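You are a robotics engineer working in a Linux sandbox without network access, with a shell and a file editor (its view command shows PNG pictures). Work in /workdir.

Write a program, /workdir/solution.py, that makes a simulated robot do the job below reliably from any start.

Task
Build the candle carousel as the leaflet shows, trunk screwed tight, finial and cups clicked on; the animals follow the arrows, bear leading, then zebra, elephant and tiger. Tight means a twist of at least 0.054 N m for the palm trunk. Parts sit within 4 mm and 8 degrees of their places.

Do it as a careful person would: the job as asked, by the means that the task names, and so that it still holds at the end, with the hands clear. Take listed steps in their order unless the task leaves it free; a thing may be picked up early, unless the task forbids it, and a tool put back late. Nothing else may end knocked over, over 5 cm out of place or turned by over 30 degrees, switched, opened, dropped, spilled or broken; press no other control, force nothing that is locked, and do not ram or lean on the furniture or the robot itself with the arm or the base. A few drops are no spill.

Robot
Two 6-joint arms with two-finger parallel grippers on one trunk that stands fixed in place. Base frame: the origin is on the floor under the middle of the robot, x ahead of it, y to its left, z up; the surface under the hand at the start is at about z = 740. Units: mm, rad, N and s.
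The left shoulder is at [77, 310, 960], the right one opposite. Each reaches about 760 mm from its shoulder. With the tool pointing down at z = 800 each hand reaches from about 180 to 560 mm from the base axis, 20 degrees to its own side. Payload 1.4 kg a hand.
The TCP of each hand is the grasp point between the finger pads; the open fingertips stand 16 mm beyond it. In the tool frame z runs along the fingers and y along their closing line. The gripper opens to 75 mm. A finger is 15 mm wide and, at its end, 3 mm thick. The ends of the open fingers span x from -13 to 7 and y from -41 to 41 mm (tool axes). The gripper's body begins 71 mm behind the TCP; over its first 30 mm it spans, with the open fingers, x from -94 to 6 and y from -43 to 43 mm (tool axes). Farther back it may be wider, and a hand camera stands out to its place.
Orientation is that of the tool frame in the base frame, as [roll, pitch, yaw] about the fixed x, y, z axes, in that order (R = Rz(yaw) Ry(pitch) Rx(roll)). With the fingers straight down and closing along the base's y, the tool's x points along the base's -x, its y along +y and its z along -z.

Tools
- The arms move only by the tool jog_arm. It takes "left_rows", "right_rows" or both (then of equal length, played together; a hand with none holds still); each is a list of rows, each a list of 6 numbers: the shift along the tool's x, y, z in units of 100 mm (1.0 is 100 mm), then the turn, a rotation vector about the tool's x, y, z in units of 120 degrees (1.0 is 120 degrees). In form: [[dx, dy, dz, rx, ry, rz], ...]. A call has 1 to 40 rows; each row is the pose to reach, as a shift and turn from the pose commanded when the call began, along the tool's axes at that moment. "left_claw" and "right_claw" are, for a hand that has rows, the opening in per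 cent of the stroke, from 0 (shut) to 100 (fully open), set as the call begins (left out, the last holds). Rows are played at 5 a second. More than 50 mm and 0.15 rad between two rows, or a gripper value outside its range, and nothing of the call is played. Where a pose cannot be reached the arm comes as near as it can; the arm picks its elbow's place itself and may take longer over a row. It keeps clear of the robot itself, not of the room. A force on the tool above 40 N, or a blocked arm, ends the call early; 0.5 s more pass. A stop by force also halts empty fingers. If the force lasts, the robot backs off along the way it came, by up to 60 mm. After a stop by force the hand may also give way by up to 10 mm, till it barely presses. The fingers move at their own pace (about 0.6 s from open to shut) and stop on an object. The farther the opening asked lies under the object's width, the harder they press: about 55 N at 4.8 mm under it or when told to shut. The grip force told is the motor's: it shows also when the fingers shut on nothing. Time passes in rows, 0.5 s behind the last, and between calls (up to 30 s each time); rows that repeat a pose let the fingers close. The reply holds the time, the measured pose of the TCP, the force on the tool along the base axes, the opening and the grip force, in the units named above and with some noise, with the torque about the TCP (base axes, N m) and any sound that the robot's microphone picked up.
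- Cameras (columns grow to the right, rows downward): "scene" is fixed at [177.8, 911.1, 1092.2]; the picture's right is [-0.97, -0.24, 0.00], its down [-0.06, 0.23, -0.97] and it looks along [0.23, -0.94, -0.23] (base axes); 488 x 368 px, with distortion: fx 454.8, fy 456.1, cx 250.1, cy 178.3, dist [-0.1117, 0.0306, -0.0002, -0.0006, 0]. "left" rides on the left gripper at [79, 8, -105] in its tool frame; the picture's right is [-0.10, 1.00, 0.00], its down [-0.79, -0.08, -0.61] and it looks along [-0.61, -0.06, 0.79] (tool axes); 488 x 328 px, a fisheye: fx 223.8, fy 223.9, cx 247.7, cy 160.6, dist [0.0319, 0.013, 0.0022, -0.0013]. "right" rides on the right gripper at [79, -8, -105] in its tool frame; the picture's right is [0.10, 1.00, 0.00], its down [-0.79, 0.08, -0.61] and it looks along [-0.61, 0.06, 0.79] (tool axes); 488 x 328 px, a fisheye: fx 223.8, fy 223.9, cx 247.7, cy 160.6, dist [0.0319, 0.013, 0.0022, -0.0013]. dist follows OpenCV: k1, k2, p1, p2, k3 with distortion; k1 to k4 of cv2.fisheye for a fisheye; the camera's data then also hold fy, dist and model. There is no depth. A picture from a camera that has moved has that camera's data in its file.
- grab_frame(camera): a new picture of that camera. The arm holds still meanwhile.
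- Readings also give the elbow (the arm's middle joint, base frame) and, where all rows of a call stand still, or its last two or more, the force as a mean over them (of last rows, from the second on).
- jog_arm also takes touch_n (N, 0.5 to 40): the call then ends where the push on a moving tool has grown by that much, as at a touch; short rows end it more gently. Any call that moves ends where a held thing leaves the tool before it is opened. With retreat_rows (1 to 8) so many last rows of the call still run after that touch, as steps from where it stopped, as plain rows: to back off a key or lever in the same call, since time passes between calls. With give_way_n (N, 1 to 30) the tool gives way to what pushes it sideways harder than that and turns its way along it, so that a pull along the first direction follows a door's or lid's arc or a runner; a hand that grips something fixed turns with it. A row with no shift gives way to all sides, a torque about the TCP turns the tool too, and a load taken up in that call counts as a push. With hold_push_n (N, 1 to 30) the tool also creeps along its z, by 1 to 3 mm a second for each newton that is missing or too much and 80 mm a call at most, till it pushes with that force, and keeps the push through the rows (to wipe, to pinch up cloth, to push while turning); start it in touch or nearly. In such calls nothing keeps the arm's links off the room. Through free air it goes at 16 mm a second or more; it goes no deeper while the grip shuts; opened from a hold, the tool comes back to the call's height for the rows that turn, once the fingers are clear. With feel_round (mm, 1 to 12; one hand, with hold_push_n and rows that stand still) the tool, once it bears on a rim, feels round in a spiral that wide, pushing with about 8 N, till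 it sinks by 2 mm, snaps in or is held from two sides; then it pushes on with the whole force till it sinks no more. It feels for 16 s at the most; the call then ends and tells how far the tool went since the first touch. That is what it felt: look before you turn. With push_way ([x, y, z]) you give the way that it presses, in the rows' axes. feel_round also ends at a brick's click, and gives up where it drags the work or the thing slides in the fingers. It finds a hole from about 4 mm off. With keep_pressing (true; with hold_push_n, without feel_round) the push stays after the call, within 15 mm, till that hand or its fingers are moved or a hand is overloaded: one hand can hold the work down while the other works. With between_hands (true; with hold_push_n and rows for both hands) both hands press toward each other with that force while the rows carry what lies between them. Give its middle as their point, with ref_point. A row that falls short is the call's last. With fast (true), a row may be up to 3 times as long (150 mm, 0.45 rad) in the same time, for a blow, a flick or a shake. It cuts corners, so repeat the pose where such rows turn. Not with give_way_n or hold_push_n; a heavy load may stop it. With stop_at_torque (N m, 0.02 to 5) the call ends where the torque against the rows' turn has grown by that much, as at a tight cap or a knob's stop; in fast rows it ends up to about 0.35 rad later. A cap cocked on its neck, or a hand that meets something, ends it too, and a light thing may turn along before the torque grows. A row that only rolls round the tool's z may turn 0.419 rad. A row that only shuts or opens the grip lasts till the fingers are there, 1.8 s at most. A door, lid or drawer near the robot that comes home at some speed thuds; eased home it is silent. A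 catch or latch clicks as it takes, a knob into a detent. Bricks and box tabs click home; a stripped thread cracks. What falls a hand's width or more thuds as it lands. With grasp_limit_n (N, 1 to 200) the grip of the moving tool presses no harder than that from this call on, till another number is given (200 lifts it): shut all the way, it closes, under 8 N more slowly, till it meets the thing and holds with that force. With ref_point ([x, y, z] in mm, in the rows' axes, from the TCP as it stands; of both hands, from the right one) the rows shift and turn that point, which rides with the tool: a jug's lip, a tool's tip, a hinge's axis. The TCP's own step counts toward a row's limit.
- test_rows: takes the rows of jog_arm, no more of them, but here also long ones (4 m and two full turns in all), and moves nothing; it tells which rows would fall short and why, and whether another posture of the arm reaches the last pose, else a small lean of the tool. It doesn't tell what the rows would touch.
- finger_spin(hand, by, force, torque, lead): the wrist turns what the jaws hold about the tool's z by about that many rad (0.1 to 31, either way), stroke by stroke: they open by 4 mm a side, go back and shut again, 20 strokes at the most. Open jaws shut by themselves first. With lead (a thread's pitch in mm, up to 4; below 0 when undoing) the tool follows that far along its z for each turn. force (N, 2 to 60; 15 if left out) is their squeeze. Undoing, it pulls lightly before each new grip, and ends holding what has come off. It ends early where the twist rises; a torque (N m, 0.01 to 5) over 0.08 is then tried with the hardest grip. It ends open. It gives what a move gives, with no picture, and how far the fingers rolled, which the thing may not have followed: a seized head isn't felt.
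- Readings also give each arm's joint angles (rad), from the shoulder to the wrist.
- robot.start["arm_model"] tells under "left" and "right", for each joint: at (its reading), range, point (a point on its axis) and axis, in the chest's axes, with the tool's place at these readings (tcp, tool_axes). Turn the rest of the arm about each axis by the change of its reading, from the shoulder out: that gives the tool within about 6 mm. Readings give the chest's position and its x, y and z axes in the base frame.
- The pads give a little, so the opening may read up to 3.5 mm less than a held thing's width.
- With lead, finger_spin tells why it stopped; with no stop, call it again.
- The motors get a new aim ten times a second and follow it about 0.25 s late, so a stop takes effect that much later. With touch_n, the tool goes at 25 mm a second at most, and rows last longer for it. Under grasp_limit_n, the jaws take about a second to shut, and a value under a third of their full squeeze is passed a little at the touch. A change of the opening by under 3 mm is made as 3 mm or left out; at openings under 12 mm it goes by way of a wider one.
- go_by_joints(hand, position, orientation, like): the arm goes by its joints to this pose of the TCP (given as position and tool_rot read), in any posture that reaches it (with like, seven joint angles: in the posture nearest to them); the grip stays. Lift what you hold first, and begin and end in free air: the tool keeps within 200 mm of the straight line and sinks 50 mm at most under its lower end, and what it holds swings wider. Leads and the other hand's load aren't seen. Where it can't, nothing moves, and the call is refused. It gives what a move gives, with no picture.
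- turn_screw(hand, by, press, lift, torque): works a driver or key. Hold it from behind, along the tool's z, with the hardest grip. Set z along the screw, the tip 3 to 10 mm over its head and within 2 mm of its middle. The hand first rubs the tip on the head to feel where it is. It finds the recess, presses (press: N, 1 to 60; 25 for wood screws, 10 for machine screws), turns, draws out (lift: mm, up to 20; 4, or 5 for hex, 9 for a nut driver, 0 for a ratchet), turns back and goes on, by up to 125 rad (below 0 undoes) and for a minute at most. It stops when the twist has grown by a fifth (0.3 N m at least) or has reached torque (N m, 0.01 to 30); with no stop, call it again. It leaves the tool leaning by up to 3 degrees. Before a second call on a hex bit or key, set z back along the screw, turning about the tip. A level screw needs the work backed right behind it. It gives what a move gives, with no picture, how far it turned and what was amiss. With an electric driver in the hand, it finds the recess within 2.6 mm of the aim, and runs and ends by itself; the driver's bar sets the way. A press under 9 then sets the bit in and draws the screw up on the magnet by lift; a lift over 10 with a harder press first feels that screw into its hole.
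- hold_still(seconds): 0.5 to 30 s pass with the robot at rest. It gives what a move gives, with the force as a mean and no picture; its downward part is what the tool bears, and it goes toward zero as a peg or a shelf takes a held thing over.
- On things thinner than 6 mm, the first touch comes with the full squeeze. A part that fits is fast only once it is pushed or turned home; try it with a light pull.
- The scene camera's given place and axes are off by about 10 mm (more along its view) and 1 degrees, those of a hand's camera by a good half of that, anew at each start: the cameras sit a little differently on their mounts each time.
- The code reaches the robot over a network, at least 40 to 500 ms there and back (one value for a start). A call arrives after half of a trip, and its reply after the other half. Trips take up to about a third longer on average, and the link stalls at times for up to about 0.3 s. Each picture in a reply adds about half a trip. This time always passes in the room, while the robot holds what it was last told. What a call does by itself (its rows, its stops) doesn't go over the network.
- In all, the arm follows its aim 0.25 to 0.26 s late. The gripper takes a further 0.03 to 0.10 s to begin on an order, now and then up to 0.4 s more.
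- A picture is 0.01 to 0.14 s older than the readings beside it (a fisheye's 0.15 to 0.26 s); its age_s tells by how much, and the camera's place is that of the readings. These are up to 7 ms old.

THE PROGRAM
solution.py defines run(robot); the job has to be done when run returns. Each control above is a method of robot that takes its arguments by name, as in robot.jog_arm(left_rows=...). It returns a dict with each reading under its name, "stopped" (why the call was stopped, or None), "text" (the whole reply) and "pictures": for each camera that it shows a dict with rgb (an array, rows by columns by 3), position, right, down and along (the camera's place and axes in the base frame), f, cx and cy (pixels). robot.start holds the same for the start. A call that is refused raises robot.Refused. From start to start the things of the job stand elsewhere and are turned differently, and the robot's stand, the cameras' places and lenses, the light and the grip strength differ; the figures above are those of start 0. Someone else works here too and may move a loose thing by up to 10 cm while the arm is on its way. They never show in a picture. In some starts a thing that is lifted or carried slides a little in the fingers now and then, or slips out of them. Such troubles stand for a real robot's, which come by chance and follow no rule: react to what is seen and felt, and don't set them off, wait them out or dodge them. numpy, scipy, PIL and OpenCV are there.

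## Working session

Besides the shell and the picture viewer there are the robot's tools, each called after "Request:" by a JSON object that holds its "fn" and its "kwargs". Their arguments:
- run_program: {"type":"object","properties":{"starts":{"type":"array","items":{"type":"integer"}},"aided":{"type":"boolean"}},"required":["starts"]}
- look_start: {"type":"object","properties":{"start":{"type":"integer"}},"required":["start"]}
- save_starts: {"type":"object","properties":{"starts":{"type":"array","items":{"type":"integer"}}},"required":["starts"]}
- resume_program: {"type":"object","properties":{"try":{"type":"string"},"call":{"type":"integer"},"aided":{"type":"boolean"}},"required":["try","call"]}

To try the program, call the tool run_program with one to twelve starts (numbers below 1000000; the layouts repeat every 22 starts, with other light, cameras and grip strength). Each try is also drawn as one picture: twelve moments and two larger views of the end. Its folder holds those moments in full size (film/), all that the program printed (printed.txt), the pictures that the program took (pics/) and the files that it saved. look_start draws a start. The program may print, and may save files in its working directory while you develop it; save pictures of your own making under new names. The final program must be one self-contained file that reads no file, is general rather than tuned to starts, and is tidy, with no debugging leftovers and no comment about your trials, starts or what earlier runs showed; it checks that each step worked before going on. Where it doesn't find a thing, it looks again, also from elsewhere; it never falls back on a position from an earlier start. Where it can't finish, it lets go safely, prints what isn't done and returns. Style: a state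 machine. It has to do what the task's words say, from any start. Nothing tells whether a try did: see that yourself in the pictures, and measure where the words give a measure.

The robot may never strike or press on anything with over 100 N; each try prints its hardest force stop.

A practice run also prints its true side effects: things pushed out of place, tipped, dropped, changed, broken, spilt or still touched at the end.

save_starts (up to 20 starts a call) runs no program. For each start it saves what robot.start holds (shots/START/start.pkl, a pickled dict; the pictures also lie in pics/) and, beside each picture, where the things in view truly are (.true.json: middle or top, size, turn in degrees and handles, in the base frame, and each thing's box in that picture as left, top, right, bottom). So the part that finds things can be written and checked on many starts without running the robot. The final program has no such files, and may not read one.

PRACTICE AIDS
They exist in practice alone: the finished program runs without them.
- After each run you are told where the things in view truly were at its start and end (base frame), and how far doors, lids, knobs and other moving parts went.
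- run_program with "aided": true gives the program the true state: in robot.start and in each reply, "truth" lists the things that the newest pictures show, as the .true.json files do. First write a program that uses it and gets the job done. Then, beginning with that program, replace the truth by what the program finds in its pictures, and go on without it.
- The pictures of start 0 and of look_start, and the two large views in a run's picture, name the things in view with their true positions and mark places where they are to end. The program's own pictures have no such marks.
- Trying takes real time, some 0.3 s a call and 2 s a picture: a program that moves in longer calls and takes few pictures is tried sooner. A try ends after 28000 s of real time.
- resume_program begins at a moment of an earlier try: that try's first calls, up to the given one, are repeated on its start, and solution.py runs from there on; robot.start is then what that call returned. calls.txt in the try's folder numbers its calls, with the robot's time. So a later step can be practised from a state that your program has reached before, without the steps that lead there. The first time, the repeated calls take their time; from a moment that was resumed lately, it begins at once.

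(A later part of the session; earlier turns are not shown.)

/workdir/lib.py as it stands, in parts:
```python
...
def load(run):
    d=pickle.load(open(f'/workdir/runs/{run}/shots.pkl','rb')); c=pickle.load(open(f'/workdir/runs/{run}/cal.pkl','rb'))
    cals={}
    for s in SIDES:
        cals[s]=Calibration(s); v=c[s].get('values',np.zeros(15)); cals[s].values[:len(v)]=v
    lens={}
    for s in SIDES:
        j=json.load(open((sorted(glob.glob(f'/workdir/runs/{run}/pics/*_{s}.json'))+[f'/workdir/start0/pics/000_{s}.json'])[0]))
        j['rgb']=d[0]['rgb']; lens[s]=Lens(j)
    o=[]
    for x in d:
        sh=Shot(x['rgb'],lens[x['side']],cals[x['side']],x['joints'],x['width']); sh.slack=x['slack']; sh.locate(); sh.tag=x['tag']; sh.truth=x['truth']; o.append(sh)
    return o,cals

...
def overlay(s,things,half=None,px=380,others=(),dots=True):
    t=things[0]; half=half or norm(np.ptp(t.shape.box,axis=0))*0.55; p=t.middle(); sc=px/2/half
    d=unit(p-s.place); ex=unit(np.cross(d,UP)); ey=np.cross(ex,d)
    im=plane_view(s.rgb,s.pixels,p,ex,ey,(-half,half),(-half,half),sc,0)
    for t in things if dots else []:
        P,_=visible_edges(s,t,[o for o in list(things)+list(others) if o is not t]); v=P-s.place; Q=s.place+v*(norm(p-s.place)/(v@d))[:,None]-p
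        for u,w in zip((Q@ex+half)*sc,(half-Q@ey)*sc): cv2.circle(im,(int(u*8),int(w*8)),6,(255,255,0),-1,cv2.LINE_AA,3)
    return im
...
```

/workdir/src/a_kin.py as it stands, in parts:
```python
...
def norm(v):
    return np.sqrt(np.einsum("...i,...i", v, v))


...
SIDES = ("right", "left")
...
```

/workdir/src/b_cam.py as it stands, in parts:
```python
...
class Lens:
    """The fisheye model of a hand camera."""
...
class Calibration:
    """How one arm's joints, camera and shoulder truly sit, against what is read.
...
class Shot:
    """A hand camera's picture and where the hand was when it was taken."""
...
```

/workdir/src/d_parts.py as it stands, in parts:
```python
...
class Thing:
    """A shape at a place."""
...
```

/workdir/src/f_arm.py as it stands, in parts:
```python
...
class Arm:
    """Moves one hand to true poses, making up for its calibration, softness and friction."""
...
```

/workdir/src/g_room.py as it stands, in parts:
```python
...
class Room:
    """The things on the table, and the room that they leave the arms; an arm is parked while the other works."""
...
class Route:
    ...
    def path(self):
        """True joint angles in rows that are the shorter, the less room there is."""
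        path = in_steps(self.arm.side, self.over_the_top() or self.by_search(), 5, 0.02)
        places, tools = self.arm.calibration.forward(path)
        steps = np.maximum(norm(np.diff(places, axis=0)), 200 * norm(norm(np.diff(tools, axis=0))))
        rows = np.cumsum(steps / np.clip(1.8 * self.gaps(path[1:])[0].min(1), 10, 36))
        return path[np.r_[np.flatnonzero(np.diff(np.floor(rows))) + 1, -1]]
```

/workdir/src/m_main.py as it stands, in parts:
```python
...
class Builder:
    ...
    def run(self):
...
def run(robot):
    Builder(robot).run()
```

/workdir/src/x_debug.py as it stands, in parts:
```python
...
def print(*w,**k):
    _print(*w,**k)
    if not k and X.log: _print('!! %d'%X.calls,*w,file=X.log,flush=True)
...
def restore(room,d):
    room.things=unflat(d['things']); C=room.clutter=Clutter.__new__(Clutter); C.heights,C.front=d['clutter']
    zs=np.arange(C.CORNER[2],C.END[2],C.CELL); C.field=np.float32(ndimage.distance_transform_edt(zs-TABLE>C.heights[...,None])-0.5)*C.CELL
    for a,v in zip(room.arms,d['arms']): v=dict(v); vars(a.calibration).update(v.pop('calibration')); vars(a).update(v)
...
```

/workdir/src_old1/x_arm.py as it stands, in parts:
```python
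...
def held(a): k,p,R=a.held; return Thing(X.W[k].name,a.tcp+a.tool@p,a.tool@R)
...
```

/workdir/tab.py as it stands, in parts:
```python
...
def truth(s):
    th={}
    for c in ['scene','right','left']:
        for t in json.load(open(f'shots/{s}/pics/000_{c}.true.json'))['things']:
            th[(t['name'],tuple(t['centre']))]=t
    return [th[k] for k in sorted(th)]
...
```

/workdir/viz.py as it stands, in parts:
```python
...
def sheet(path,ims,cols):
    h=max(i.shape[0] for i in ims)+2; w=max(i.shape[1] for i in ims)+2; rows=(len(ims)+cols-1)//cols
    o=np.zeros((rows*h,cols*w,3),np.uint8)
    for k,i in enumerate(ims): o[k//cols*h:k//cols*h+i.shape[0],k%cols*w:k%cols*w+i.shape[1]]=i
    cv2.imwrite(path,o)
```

```bash
cd /workdir; sed -n 80,120p lib.py; cat viz.py | head -30; ls runs/048_start73 | grep -v '^s[0-9]' | grep -v '^m[0-9]'; ls runs/048_start73/film; ls runs/048_start73/pics | head; du -sh runs; df -h . | tail -1
```

```text
    for x in range(200,900,100): im[int((900-x)/step),::6]=(255,255,0); cv2.putText(im,str(x),(2,int((900-x)/step)),0,.4,(0,255,255))
    for y in range(-600,601,100): im[::6,int((620-y)/step)]=(255,255,0); cv2.putText(im,str(y),(int((620-y)/step),im.shape[0]-4),0,.4,(0,255,255))
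    return im
def load_all(k):
    S,c=load_cal(RUNS[k])
    for side in SIDES: c[side].table_hue=table_hue([s for s in S if s.side==side])
    return S,c
PAL=np.array([[0,0,0],[110,110,110],[255,255,255],[255,120,60],[160,220,240],[0,220,255],[30,60,130],[0,128,255],[0,0,255],[0,200,0]],np.uint8)
def load_found(k):
    S,c=load_all(k); K,V=pickle.load(open(f'/workdir/runs/{RUNS[k]}/found.pkl','rb'))
    for s,v in zip(SIDES,V): c[s].values=v
    for s in S: s.locate()
    o=[]
    for d in K: t=Thing(d['name'],d['position']); vars(t).update(d); o.append(t)
    return S,c,o
import numpy as np, cv2
def plane_view(rgb,pix,origin,ex,ey,xr,yr,sc=8,grid=10,gamma=0.7):
    xs=np.arange(xr[0],xr[1],1/sc); ys=np.arange(yr[1],yr[0],-1/sc)
    P=np.asarray(origin,float)+xs[None,:,None]*np.asarray(ex,float)+ys[:,None,None]*np.asarray(ey,float)
    uv=pix(P).astype(np.float32)
    im=cv2.remap(np.ascontiguousarray(rgb[:,:,::-1]),uv[...,0],uv[...,1],cv2.INTER_CUBIC)
    im=(255*(im/255.)**gamma).astype(np.uint8)
    if grid:
        for x in np.arange(np.ceil(xr[0]/grid)*grid,xr[1],grid):
            u=int(round((x-xr[0])*sc)); im[::4,u]=(255,255,0); cv2.putText(im,'%g'%x,(u+2,im.shape[0]-4),0,0.4,(0,255,255))
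        for y in np.arange(np.ceil(yr[0]/grid+1e-6)*grid,yr[1],grid):
            v=int(round((yr[1]-y)*sc)); im[v,::4]=(255,255,0); cv2.putText(im,'%g'%y,(2,v-2),0,0.4,(0,255,255))
    return im
def sheet(path,ims,cols):
    h=max(i.shape[0] for i in ims)+2; w=max(i.shape[1] for i in ims)+2; rows=(len(ims)+cols-1)//cols
    o=np.zeros((rows*h,cols*w,3),np.uint8)
    for k,i in enumerate(ims): o[k//cols*h:k//cols*h+i.shape[0],k%cols*w:k%cols*w+i.shape[1]]=i
    cv2.imwrite(path,o)
calls.txt
film
film.png
log.txt
pics
printed.txt
shots2.pkl
solution.py
00_0s.png
01_36s.png
02_107s.png
03_151s.png
04_233s.png
05_327s.png
06_499s.png
07_689s.png
08_848s.png
09_991s.png
10_1224s.png
11_1389s.png
000_left.json
000_left.png
000_right.json
000_right.png
000_scene.json
000_scene.png
007_right.json
007_right.png
009_right.json
009_right.png
3.0G	runs
/dev/vda        252G  4.5G   77G   6% /
```

```bash
cd /workdir; cat >> lib.py <<'EOF'

class Rec:
    """the shots of a harness run, by call number"""
    def __init__(s,run):
        s.dir=glob.glob(f'/workdir/runs/*{run}')[-1] if not run.startswith('0') else f'/workdir/runs/{run}'
        s.dir=sorted(glob.glob(f'/workdir/runs/*_start{run}'))[-1] if run.isdigit() else s.dir
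        s.d,c=pickle.load(open(s.dir+'/shots2.pkl','rb')); s.cal={}; s.lens={}
        for side in SIDES:
            s.cal[side]=Calibration(side); vars(s.cal[side]).update(c[side])
            j=json.load(open((sorted(glob.glob(f'{s.dir}/pics/*_{side}.json')))[0])); j['rgb']=np.zeros((328,488,3)); s.lens[side]=Lens(j)
        s.by={x['call']:x for x in s.d}
    def shot(s,call):
        x=s.by[call]; sh=Shot(np.load(f'{s.dir}/s{call:03d}.npy'),s.lens[x['side']],s.cal[x['side']],x['joints'],x['width']); sh.call=call; sh.truth=x['truth']; sh.tag=x['tag']
        sh.things=[Thing(*t) for t in x['things']]; sh.held=None
        if x['held']: sh.held=Thing(x['held']['name'],x['held']['position'],x['held']['axes'])
        return sh
    def before(s,call,n): return [s.shot(c) for c in sorted(c for c in s.by if c<=call)[-n:]]
    def room(s,call):
        k=max(int(os.path.basename(f)[1:-4]) for f in glob.glob(s.dir+'/m*.pkl') if int(os.path.basename(f)[1:-4])<=call)
        class L: pass
        arms=[Arm(L,side) for side in SIDES]; room=Room(arms); restore(room,pickle.load(open(f'{s.dir}/m{k}.pkl','rb'))); return room
def label(im,t):
    im=np.ascontiguousarray(im); cv2.putText(im,str(t),(4,14),0,.5,(0,0,0),3); cv2.putText(im,str(t),(4,14),0,.5,(255,255,255),1); return im
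EOF
cat > see.py <<'EOF'
# see.py run name call n [call n ...] : close-ups round the believed thing, with full pictures
from lib import *
R=Rec(sys.argv[1]); name=sys.argv[2]; ims=[]
for a in sys.argv[3:]:
    c,n=(a.split(':')+['3'])[:2]
    for s in R.before(int(c),int(n)):
        if name=='full': ims.append(label(s.rgb[...,::-1],s.call)); continue
        T=[t for t in s.things if t.name==name]+([s.held] if s.held is not None and s.held.name==name else []); T.sort(key=lambda t:norm(t.position-s.tcp))
        ims.append(label(overlay(s,T[:1],half=max(35,norm(np.ptp(T[0].shape.box,axis=0))*0.7),px=300),s.call))
sheet('v/a.png',ims,3 if name=='full' else 6 if len(ims)>9 else 3)
EOF
export OMP_NUM_THREADS=1; python3 see.py 73 full 214 904
```

```text
(no output)
```

View /workdir/v/a.png

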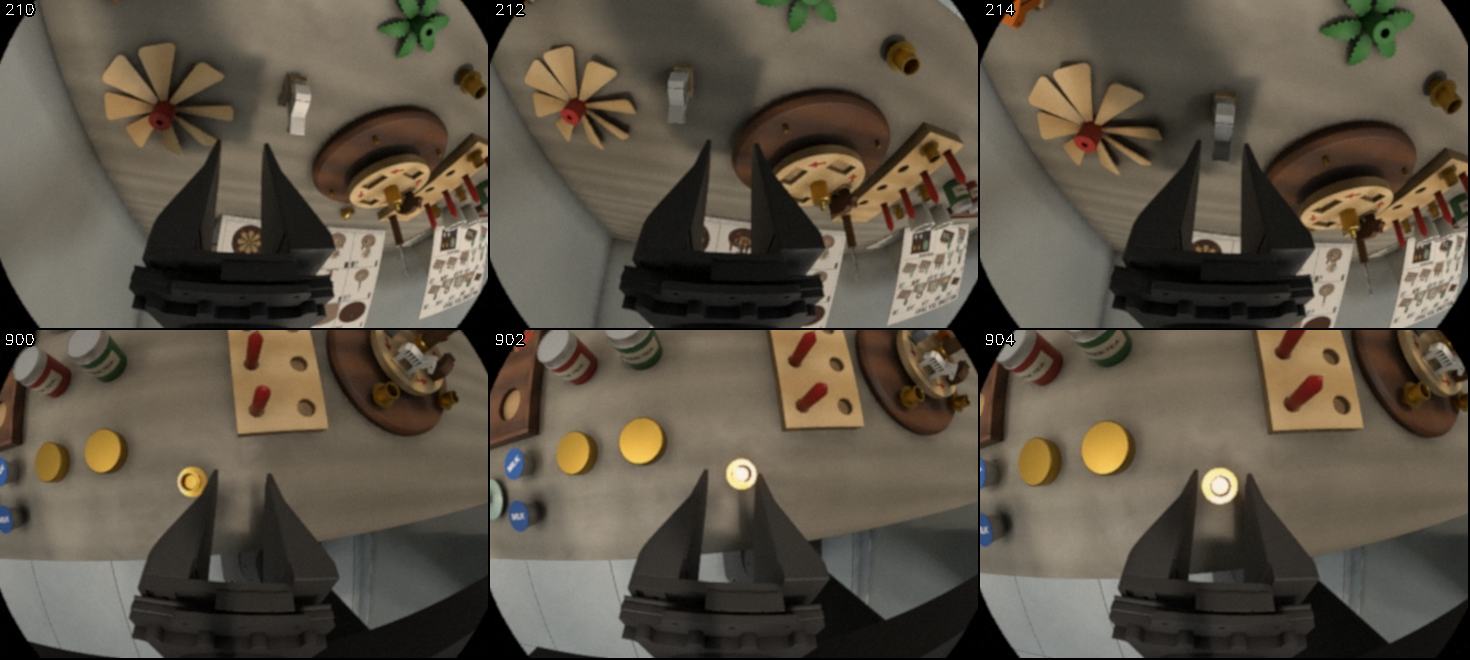

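```bash
cd /workdir; for s in 67 69 71 72; do echo "=== $s"; grep -B2 '^!!' runs/048_start$s/log.txt | grep -v '^--' | cut -c1-170 | awk '!seen[substr($0,index($0,$3),40)]++' | head -48; done
```

```text
=== 67
  76 gripped collar [ 0.4 -0.2 -0.5] 17.50 [1.6 1.1 0.2] 29/19
  77 CALL jog_arm stopped in row 5 (right hand): the held thing left the tool; the commanded pose is now the measured one None []
!! 77 pick: stopped in row 5 (right hand): the held thing left the tool; the commanded pose is now the measured one
77 t150 cpu31 RECOVER collar
!! 78 the collar has slipped out of the fingers
272 t434 cpu41 PICK tiger
  279 sight tiger [ 707.1 -141.3  740.3] moved [4.4 2.3 0.1] [-0.   0.  -1.5] 0.46 0.42
!! 279 pick: no room for the right hand at the tiger
279 t444 cpu41 RECOVER tiger
280 t446 cpu41 PLAN tiger
!! 280 plan: no hand can get at the tiger
281 t448 cpu42 RECOVER tiger
282 t450 cpu42 PLAN tiger
282 t450 cpu43 RECOVER tiger
283 t452 cpu43 PLAN tiger
284 t454 cpu44 RECOVER tiger
285 t456 cpu44 PLAN tiger
286 t458 cpu45 RECOVER tiger
287 t460 cpu45 PLAN tiger
288 t462 cpu46 RECOVER tiger
289 t464 cpu46 PLAN tiger
290 t466 cpu47 FINISH tiger
!! 292 not done: tiger, trunk, crown, fan, finial, cup, cup, cup, cup, candle, candle, candle, candle
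=== 69
184 t276 cpu40 INSERT zebra
  190 sight turntable [ 560.3 -134.   773.8] moved [ 2.4 -2.  -0.2] [ 0.   0.  -0.1] 0.39 0.52
!! 190 insert: the turntable is not where it was
  301 in hand 11.40 [-0.1 -0.1  0.2] [ 0.2 -0.2 -0.2] 0.80
  307 peck elephant -2/61 [-1.   0.9  0. ] [ 0.6 -0.4  6.5] to [ 2.  -1.9 -3.2] [-2.8  2.5  0.4] MISS
!! 308 insert: no room for the left hand at the elephant
308 t437 cpu45 RECOVER elephant
!! 309 recover: no room for the left hand at the elephant
319 t451 cpu45 FINISH elephant
!! 319 finish: no room for the left hand at the elephant
!! 321 not done: elephant, tiger, trunk, crown, fan, finial, cup, cup, cup, cup, candle, candle, candle, candle
=== 71
158 t212 cpu35 INSERT bear
  164 sight turntable [ 528.3 -114.6  774.6] moved [-0.1 -0.7  0.6] [ 0.   0.  -0.2] 0.41 0.43
!! 164 insert: the turntable is not where it was
  580 in hand 13.70 [0. 0. 0.] [ 0.  -0.  -0.1] 0.87
  586 peck crown 19/52 [ 2.1 -1.3  0. ] [-0.4  0.5  2.8] to [4.7 2.7 2.3] [ 0.2 -0.4  3.7] MISS
!! 587 insert: the crown does not go in
710 t922 cpu56 INSERT fan
  716 sight trunk [ 528.7 -113.7  808. ] moved [0. 0. 0.] [0. 0. 0.] 0.00 0.08
!! 716 insert: the trunk is not where it was
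749 t980 cpu58 INSERT fan
  755 sight trunk [ 528.5 -113.3  808. ] moved [0. 0. 0.] [0. 0. 0.] 0.00 0.10
786 t1035 cpu61 INSERT fan
  792 sight trunk [ 528.8 -113.3  808. ] moved [0. 0. 0.] [0. 0. 0.] 0.00 0.08
823 t1089 cpu63 INSERT fan
  829 sight trunk [ 528.8 -113.7  808. ] moved [0. 0. 0.] [0. 0. 0.] 0.00 0.12
860 t1142 cpu66 INSERT fan
  866 sight trunk [ 528.4 -112.8  808. ] moved [0. 0. 0.] [0. 0. 0.] 0.00 0.08
897 t1196 cpu68 INSERT fan
  903 sight trunk [ 528.6 -113.5  808. ] moved [0. 0. 0.] [0. 0. 0.] 0.00 0.07
934 t1250 cpu70 INSERT fan
  940 sight trunk [ 528.9 -112.8  808. ] moved [0. 0. 0.] [0. 0. 0.] 0.00 0.06
974 t1307 cpu72 INSERT fan
  980 sight trunk [ 528.4 -113.   808. ] moved [0. 0. 0.] [0. 0. 0.] 0.00 0.08
1011 t1360 cpu74 INSERT fan
  1017 sight trunk [ 529.2 -113.3  808. ] moved [0. 0. 0.] [0. 0. 0.] 0.00 0.08
1048 t1417 cpu76 INSERT fan
  1054 sight trunk [ 528.9 -113.7  808. ] moved [0. 0. 0.] [0. 0. 0.] 0.00 0.10
1087 t1472 cpu78 INSERT fan
  1093 sight trunk [ 528.3 -113.5  808. ] moved [0. 0. 0.] [0. 0. 0.] 0.00 0.11
1124 t1525 cpu80 INSERT fan
  1130 sight trunk [ 528.4 -114.1  808. ] moved [0. 0. 0.] [0. 0. 0.] 0.00 0.09
1130 t1532 cpu80 FINISH fan
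  1132 in hand 20.20 [-0.1  0.3  0. ] [-0.1  0.2  0.1] 0.90
!! 1139 not done: fan, finial, cup, cup, cup, cup, candle, candle, candle, candle
=== 72
  255 in hand 11.30 [0.  0.1 0. ] [-0.2  0.1  0.3] 0.58
  261 peck bear -23/18 [ 2.1 -1.3  0. ] [0.7 0.1 4.8] to [ 1.1  0.9 -2.8] [-1.8 -0.3  0.6] MISS
!! 262 insert: the bear does not go in
302 t508 cpu43 PICK zebra
  307 sight zebra [ 296.4 -417.2  739.8] moved [ 1.8  0.3 -0.3] [ 0.  -0.  -0.3] 0.52 0.10
!! 307 pick: the zebra is not where it was
521 t1007 cpu63 PICK zebra
  528 sight zebra [ 291.8 -413.6  749.4] moved [ 1.  -0.2  1.9] [-6.9 -2.5  0. ] 0.66 0.37
!! 528 pick: no room for the right hand at the zebra
528 t1018 cpu63 RECOVER zebra
529 t1020 cpu63 PLAN zebra
!! 529 plan: no hand can get at the zebra
529 t1020 cpu64 RECOVER zebra
530 t1023 cpu64 PLAN zebra
530 t1023 cpu65 RECOVER zebra
531 t1025 cpu65 PLAN zebra
531 t1025 cpu66 RECOVER zebra
532 t1028 cpu66 PLAN zebra
532 t1028 cpu67 FINISH zebra
!! 534 not done: zebra, elephant, tiger, trunk, crown, fan, finial, cup, cup, cup, cup, candle, candle, candle, candle
```

```bash
cd /workdir; for s in 67 69 71 72 73 74 76 79 83 84; do echo "== $s: $(grep ' peck ' runs/048_start$s/log.txt | awk '{k=$3; if(k!=p){printf " %s(%s)", k,$4; p=k}; printf "%s", ($NF=="IN"?"+":"-")}')"; done; cat runs/048_start*/log.txt | grep ' sight ' | awk '{n[$3]++; m=$(NF-1); a[$3]=a[$3]" "m} END{for(k in n) print k, n[k], a[k]}' | python3 -c "
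import sys,numpy as np
for l in sys.stdin:
    w=l.split(); v=np.array(w[2:],float); print(w[0],w[1],np.percentile(v,[0,5,25,50,75,100]).round(2))"
```

```text
== 67:  collar(20/20)+ turntable(5/40)+ bear(-24/21)-+ zebra(67/19)+ elephant(-22/40)+
== 69:  collar(21/18)+ turntable(33/25)+ bear(-27/52)+ zebra(79/41)+ elephant(-9/61)----
== 71:  collar(19/24)+ turntable(57/34)-+ bear(67/34)-+ zebra(-22/20)-+ elephant(66/47)+ tiger(-23/48)+ trunk(-46/60)+ crown(20/48)------------+
== 72:  collar(19/12)+ turntable(48/25)-+ bear(-21/18)--------+
== 73:  collar(31/54)+ turntable(54/25)--+ bear(-15/23)-+ zebra(75/15)+ elephant(-13/21)+ tiger(-101/39)---+ trunk(-40/52)+ crown(26/30)-+ fan(26/29)+ finial(26/57)-+ cup(-48/54)+-+
== 74:  collar(30/13)-+ turntable(59/25)-+ bear(70/41)+ zebra(-20/25)+ elephant(69/5)---------+ tiger(-25/4)-+ trunk(-44/51)---+ crown(-50/56)-+ fan(29/22)+ finial(29/63)+ cup(-49/54)+++
== 76:  collar(30/13)+ turntable(61/15)-----------------------------------------+ bear(-12/34)+ zebra(77/0)----+ elephant(-9/47)+ tiger(-98/24)+ trunk(-47/55)+ crown(24/15)-+ fan(24/27)-+ finial(134/-40)+ cup(-50/51)++----+-+--------
== 79:  collar(8/49)+ turntable(36/25)+ bear(55/16)+ zebra(-35/9)-+ elephant(55/5)+ tiger(-35/33)+ trunk(7/47)---+ crown(15/55)------+ fan(15/25)--------+ finial(-54/86)+ cup(-40/51)-++
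== 83:  collar(-36/59)------------------------
== 84:  collar(21/13)-+ turntable(28/25)-+ bear(66/-3)-+
crown 14 [0.2  0.4  0.61 0.64 0.73 0.81]
finial 13 [0.6  0.64 0.7  0.73 0.78 0.83]
fan 41 [0.64 0.68 0.76 0.81 0.82 0.86]
zebra 20 [0.13 0.23 0.6  0.64 0.71 0.74]
tiger 10 [0.46 0.52 0.62 0.69 0.73 0.75]
base 176 [0.46 0.57 0.62 0.66 0.7  0.77]
elephant 16 [0.47 0.48 0.64 0.7  0.75 0.78]
trunk 76 [0.   0.   0.65 0.76 0.82 0.94]
turntable 128 [0.38 0.59 0.71 0.75 0.79 0.86]
candle 35 [0.69 0.7  0.76 0.77 0.79 0.86]
cup 54 [0.43 0.56 0.6  0.66 0.7  0.76]
bear 14 [0.42 0.5  0.61 0.68 0.69 0.73]
rack 4 [0.75 0.75 0.76 0.76 0.77 0.81]
collar 15 [0.49 0.49 0.65 0.83 0.84 0.87]
```

```bash
cd /workdir; sed -n '/^64 t/,$p' runs/048_start83/log.txt | cut -c1-150 | head -60; echo; grep -A28 'INSERT turntable' runs/048_start76/log.txt | head -34 | cut -c1-150
```

```text
64 t105 cpu29 PLAN collar
  64 fetch collar [ 679.3 -408.6  749.9] 5.67 start 2.09 right width 21.00 hold 1.95 -> [367.2 196.9 750. ]
64 t105 cpu32 PICK collar
  69 sight collar [ 683.9 -407.2  749.4] moved [ 4.7  1.4 -0.5] [-1.3  0.6 -7.7] 0.49 0.79
  73 gripped collar [-0.2  0.3  0.5] 18.60 [ 0.  -0.2 -0.4] -49/49
  75 in hand 18.60 [0.4 0.5 7.2] [-0.3  2.5  0.5] 0.50
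75 t121 cpu33 SET_DOWN collar
  77 in hand 18.40 [-1.2  0.3 -0.3] [-0.3 -1.   0.1] 0.53
82 t133 cpu33 PLAN collar
  82 plan collar [366.5 195.1 750. ] 4.41 start 2.55 left 0/70 [10.   0.  14.1] -> [581.3 -90.4 758. ]
84 t138 cpu34 PICK collar
  91 sight collar [364.5 192.1 749.4] moved [-2.  -2.9 -0.6] [-1.  -4.7 -1.9] 0.53 0.71
  95 gripped collar [-0.5 -0.3 -0.4] 17.60 [-0.   0.4 -0.2] -15/-15
  97 in hand 17.60 [-1.1 -0.1 -1.8] [  0.2 -10.1  -0.4] 0.53
97 t152 cpu34 INSERT collar
  103 sight base [579.8 -89.5 740. ] moved [-1.4  0.9 -0. ] [0.  0.  0.2] 0.64 0.85
  103 in hand 17.60 [-0.1  0.  -0. ] [-0.  -0.1 -0. ] 0.53
  108 peck collar -36/59 [0. 0. 0.] [ 0.  -0.1  2.8] to [ 4.4 -3.2  1.1] [-0.2  0.   0.9] MISS
  115 sight base [579.  -91.9 740.1] moved [-0.8 -2.4  0. ] [ 0.   0.  -0.4] 0.61 0.86
  115 in hand 17.60 [ 0.2  0.1 -0. ] [-0.2  0.3  0.2] 0.49
  121 peck collar -36/59 [0. 0. 0.] [ 0.5 -0.1  3.2] to [ 4.2 -2.2  0.5] [-1.2  1.3  1.8] MISS
  128 sight base [579.3 -91.8 739.7] moved [ 0.3  0.1 -0.3] [ 0.  0. -0.] 0.62 0.86
  128 in hand 17.30 [ 0.1  0.  -0.1] [-0.   0.5  0.1] 0.50
  134 peck collar -36/60 [1. 0. 0.] [0.4 0.9 2.9] to [ 3.7 -4.   0.7] [-0.3  0.8  1.6] MISS
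  141 sight base [578.9 -89.2 740. ] moved [-0.3  2.6 -0.1] [-0.   0.   0.7] 0.62 0.83
  141 in hand 17.30 [-0.1  0.   0. ] [-0.1 -0.7  0.1] 0.47
  147 peck collar -36/59 [-1.   0.9  0. ] [ 0.3 -1.2  3.6] to [ 4.  -3.5  0.7] [0.  0.8 2.3] MISS
  154 sight base [580.5 -89.1 740.1] moved [1.6 0.1 0.1] [0. 0. 0.] 0.60 0.83
  154 in hand 17.30 [ 0.1 -0.  -0.1] [ 0.1  0.6 -0.1] 0.49
  159 peck collar -36/60 [ 0.1 -1.6  0. ] [ 0.2 -0.4  3.5] to [ 3.  -2.6 -0.2] [-0.3  1.1  1.8] MISS
  166 sight base [580.4 -89.1 740. ] moved [-0.1 -0.  -0.1] [ 0.  0. -0.] 0.58 0.82
  166 in hand 17.30 [1.4 0.3 5.8] [ 0.2  0.5 -0.5] 0.58
  172 peck collar -36/60 [1.2 1.5 0. ] [0.5 0.4 2.1] to [ 2.7 -1.3 -2.5] [0.9 0.5 0.1] MISS
  179 sight base [578.9 -90.9 739.9] moved [-1.5 -1.7 -0.2] [ 0.   0.  -0.7] 0.62 0.85
  179 in hand 17.30 [0.  0.2 0.2] [-0.1 -0.1 -0. ] 0.61
  183 peck collar -36/60 [-2.2 -0.4  0. ] [-0.4 -0.3  3.7] to [ 2.9 -2.3 -1.3] [-0.1  0.6  0.3] MISS
  190 sight base [583.2 -89.8 739. ] moved [ 4.3  1.1 -1. ] [-0.  -0.   0.1] 0.55 0.81
  190 in hand 17.30 [-0.   0.2  0. ] [-0.2  0.3  0.2] 0.54
  196 peck collar -36/60 [ 2.1 -1.3  0. ] [-1.1  0.2  0.9] to [ 1.2 -2.1 -3.8] [-3.2  1.4  1.3] MISS
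!! 197 insert: the collar does not go in
197 t252 cpu37 RECOVER collar
  200 in hand 17.30 [-0.   0.3  0.2] [-0.1 -0.2  0.1] 0.49
205 t264 cpu37 PLAN collar
  205 plan collar [349.  -39.7 749.8] 4.65 start 2.79 left 0/70 [10.   0.  14.1] -> [583.2 -89.8 758. ]
205 t264 cpu38 PICK collar
  212 sight collar [347.6 -41.1 749.3] moved [-1.4 -1.4 -0.5] [-4.2  2.6 -0.6] 0.52 0.84
  215 gripped collar [ 0.  -0.3 -0.1] 17.30 [-0.6  1.1 -1.7] -119/-10
  217 in hand 17.30 [0.7 0.5 5. ] [-0.2 -8.6 -0.2] 0.50
217 t274 cpu38 INSERT collar
  223 sight base [579.7 -90.3 739.8] moved [-3.5 -0.5 -0.2] [0.  0.  0.2] 0.65 0.83
  223 in hand 17.30 [-0.1  0.1  0.1] [-0.1 -0.3  0.1] 0.54
  229 peck collar -36/61 [0. 0. 0.] [-0.3 -0.2  2.8] to [ 3.2 -1.7 -2.1] [-0.1  0.7  0.6] MISS
  236 sight base [578.7 -89.2 740.2] moved [-1.   1.1  0.2] [0.  0.  0.4] 0.63 0.84
  236 in hand 17.30 [0.  0.1 0. ] [-0. -0. -0.] 0.50
  242 peck collar -36/61 [0. 0. 0.] [-0.5  0.7  2.3] to [ 3.  -1.8 -2.9] [-0.6 -0.4  1.2] MISS
  249 sight base [578.1 -90.  740.1] moved [-0.6 -0.8  0.1] [ 0.   0.  -0.4] 0.64 0.85
  249 in hand 17.30 [ 0.  -0.1  0.1] [ 0.1  0.  -0.2] 0.57
  254 peck collar -36/61 [1. 0. 0.] [0.5 0.2 3.4] to [ 1.1  0.2 -2. ] [-3.   2.5  2.4] MISS
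  261 sight base [578.5 -89.4 740.3] moved [0.4 0.6 0.3] [ 0.   0.  -0.1] 0.63 0.84
  261 in hand 17.30 [-0.   0.1 -0. ] [-0.  -0.2 -0.1] 0.62

109 t156 cpu34 INSERT turntable
  115 sight base [ 432.6 -113.8  740.2] moved [-0.6  0.1  0.1] [ 0. -0. -0.] 0.59 0.57
  115 in hand 19.00 [ 0.2  0.1 -0.2] [-0.2  0.2 -0.2] 0.74
  121 peck turntable 61/15 [0. 0. 0.] [-0.7 -0.3  5. ] to [-0.5 -0.2  3.8] [-1.8  0.6 11.6] MISS
  128 sight base [ 432.7 -113.8  740.2] moved [ 0.1 -0.1  0.2] [ 0.   0.  -0.2] 0.58 0.57
  128 in hand 19.00 [ 0.4 -0.  -0.2] [ 0.2  0.6 -0.1] 0.73
  134 peck turntable 60/15 [0. 0. 0.] [0.6 0.9 4.8] to [0.9 0.1 4.3] [-0.1 -0.3  9.6] MISS
  141 sight base [ 432.9 -113.8  740.2] moved [0.2 0.1 0.2] [ 0. -0.  0.] 0.59 0.57
  141 in hand 19.00 [ 0.2  0.  -0.2] [-0.   0.4  0. ] 0.75
  147 peck turntable 60/16 [1. 0. 0.] [-0.3  0.   5.2] to [0.1 0.3 4.3] [-1.5  0.  11.1] MISS
  154 sight base [ 432.7 -114.1  740.3] moved [-0.2 -0.3  0.2] [0. 0. 0.] 0.61 0.58
  154 in hand 19.00 [ 0.5 -0.  -0.3] [ 0.   0.8 -0. ] 0.73
  160 peck turntable 60/17 [-1.   0.9  0. ] [-0.3 -0.6  4.9] to [0.3 0.  4.6] [-1.8 -0.1  9.8] MISS
  167 sight base [ 432.8 -114.   740.2] moved [0.1 0.  0.1] [ 0.   0.  -0.2] 0.59 0.58
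  167 in hand 19.00 [ 0.2  0.  -0.2] [-0.   0.2 -0. ] 0.75
  173 peck turntable 60/17 [ 0.1 -1.6  0. ] [-0.3  0.2  4.9] to [0.2 0.4 4.8] [-2.3 -1.4 11.9] MISS
  180 sight base [ 432.6 -114.3  740.1] moved [-0.1 -0.3  0.1] [0.  0.  0.3] 0.60 0.59
  180 in hand 19.00 [ 0.2  0.  -0.2] [-0.   0.2  0.1] 0.74
  186 peck turntable 61/17 [1.2 1.5 0. ] [-0.3 -0.3  5.4] to [0.9 0.9 4.5] [-3.8 -2.  11.3] MISS
  193 sight base [ 432.9 -113.8  740.3] moved [0.3 0.5 0.2] [ 0.   0.  -0.2] 0.58 0.59
  193 in hand 19.00 [ 0.6 -0.  -0.4] [-0.1  1.3 -0.2] 0.74
  199 peck turntable 60/18 [-2.2 -0.4  0. ] [0.5 0.5 5.2] to [1.  0.9 4.2] [-0.5  0.1 11.6] MISS
  206 sight base [ 432.7 -113.9  740.2] moved [-0.2 -0.1  0.2] [-0.   0.   0.6] 0.57 0.60
  206 in hand 19.00 [ 0.5 -0.  -0.3] [ 0.   0.9 -0. ] 0.74
  212 peck turntable 61/19 [ 2.1 -1.3  0. ] [-0.5  0.4  5.3] to [0.  0.7 5. ] [-0.8  0.2 10.5] MISS
!! 213 insert: the turntable does not go in
213 t259 cpu37 RECOVER turntable
  216 in hand 19.00 [ 0.3 -0.1 -0.3] [0.3 0.6 0. ] 0.78
221 t270 cpu37 PLAN turntable
--
235 t283 cpu38 INSERT turntable
  241 sight base [ 432.4 -114.4  740.1] moved [-0.3 -0.5  0.1] [0.  0.  0.3] 0.69 0.83
  241 in hand 19.00 [ 0.4  0.1 -0.3] [-0.1  0.   0.1] 0.63
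  245 peck turntable 61/44 [0. 0. 0.] [0.2 0.5 2.4] to [4.7 3.1 0.5] [-1.5 -0.5  2.9] MISS
```

```bash
cd /workdir; python3 - <<'EOF'
from lib import *
R=Rec('76'); s=R.shot(115)
for t in s.truth[:30]: print(t)
EOF
```

```text
{'name': 'carousel base', 'centre': [433.0, -115.0, 770.0], 'size': [196.0, 196.0, 60.0], 'yaw': -90.0, 'tilt': 0, 'foot_top_z': [740.0, 800.0]}
{'name': 'brass collar', 'centre': [433.0, -115.0, 766.0], 'size': [20.0, 20.0, 16.0], 'yaw': 143.0, 'tilt': 0, 'foot_top_z': [758.0, 774.0]}
{'name': 'carousel turntable', 'centre': [436.0, -110.0, 827.0], 'size': [108.0, 108.0, 43.0], 'yaw': 161.0, 'tilt': 1, 'foot_top_z': [805.0, 849.0]}
{'name': 'wooden tiger', 'centre': [368.0, 178.0, 758.0], 'size': [43.0, 16.0, 36.0], 'yaw': 9.0, 'tilt': 0, 'foot_top_z': [740.0, 776.0]}
{'name': 'wooden elephant', 'centre': [629.0, 182.0, 760.0], 'size': [40.0, 16.0, 41.0], 'yaw': 52.0, 'tilt': 0, 'foot_top_z': [740.0, 781.0]}
{'name': 'wooden zebra', 'centre': [260.0, -157.0, 763.0], 'size': [40.0, 16.0, 46.0], 'yaw': 68.0, 'tilt': 0, 'foot_top_z': [740.0, 786.0]}
{'name': 'wooden bear', 'centre': [292.0, -47.0, 758.0], 'size': [39.0, 16.0, 36.0], 'yaw': -60.0, 'tilt': 0, 'foot_top_z': [740.0, 776.0]}
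{'name': 'palm crown', 'centre': [284.0, -294.0, 751.0], 'size': [72.0, 62.0, 22.0], 'yaw': 97.0, 'tilt': 0, 'foot_top_z': [740.0, 762.0]}
{'name': 'carousel fan', 'centre': [407.0, -352.0, 754.0], 'size': [132.0, 132.0, 28.0], 'yaw': 95.0, 'tilt': 0, 'foot_top_z': [740.0, 768.0]}
{'name': 'thin red candle', 'centre': [318.0, 106.0, 779.0], 'size': [13.0, 13.0, 62.0], 'yaw': 84.0, 'tilt': 0, 'foot_top_z': [748.0, 810.0]}
{'name': 'thin red candle', 'centre': [368.0, 101.0, 779.0], 'size': [13.0, 13.0, 62.0], 'yaw': 84.0, 'tilt': 0, 'foot_top_z': [748.0, 810.0]}
{'name': 'thin red candle', 'centre': [417.0, 96.0, 779.0], 'size': [13.0, 13.0, 62.0], 'yaw': 84.0, 'tilt': 0, 'foot_top_z': [748.0, 810.0]}
{'name': 'thin red candle', 'centre': [467.0, 91.0, 779.0], 'size': [13.0, 13.0, 62.0], 'yaw': 84.0, 'tilt': 0, 'foot_top_z': [748.0, 810.0]}
{'name': 'palm trunk', 'centre': [517.0, 36.0, 813.0], 'size': [18.0, 18.0, 130.0], 'yaw': 84.0, 'tilt': 0, 'foot_top_z': [748.0, 878.0]}
{'name': 'brass finial', 'centre': [492.0, 175.0, 750.0], 'size': [21.0, 21.0, 26.0], 'yaw': 9.0, 'tilt': 85, 'foot_top_z': [736.0, 764.0]}
{'name': 'candle cup', 'centre': [603.0, 104.0, 755.0], 'size': [28.0, 28.0, 30.0], 'yaw': -146.0, 'tilt': 0, 'foot_top_z': [740.0, 770.0]}
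```

```bash
cd /workdir; grep 'on seat collar' runs/048_*/log.txt; python3 see.py 76 base 115; cp v/a.png v/b.png; python3 see.py 76 collar 109; python3 -c "
import cv2,numpy as np
a,b=cv2.imread('v/a.png'),cv2.imread('v/b.png'); cv2.imwrite('v/a.png',np.vstack([a,b]))"
```

```text
runs/048_start67/log.txt:  119 on seat collar [0.3 0.3 0. ] [ 0.5 -1.1  0. ] 0.86 evidence 147.15
runs/048_start69/log.txt:  98 on seat collar [ 0.6 -0.2 -0.4] [ 0.5 -1.1 -0. ] 0.82 evidence 132.43
runs/048_start71/log.txt:  97 on seat collar [ 0.7  0.1 -0.1] [ 0.6 -1.3 -0. ] 0.85 evidence 142.38
runs/048_start72/log.txt:  100 on seat collar [ 0.2  0.1 -0.1] [ 0.5 -1.2  0. ] 0.77 evidence 130.89
runs/048_start73/log.txt:  106 on seat collar [ 1.9  0.8 -0.9] [ 1.3 -3.   0. ] 0.80 evidence 110.54
runs/048_start74/log.txt:  109 on seat collar [0.4 0.4 0. ] [ 0.8 -1.  -0. ] 0.85 evidence 138.30
runs/048_start76/log.txt:  99 on seat collar [0.9 0.4 0.7] [ 2.8 -4.9  0. ] 0.81 evidence 124.13
runs/048_start79/log.txt:  98 on seat collar [ 0.8 -0.  -0. ] [ 0.1 -1.3 -0. ] 0.87 evidence 145.76
runs/048_start84/log.txt:  110 on seat collar [ 0.4 -0.1 -0.3] [ 0.5 -1.  -0. ] 0.82 evidence 125.65
```

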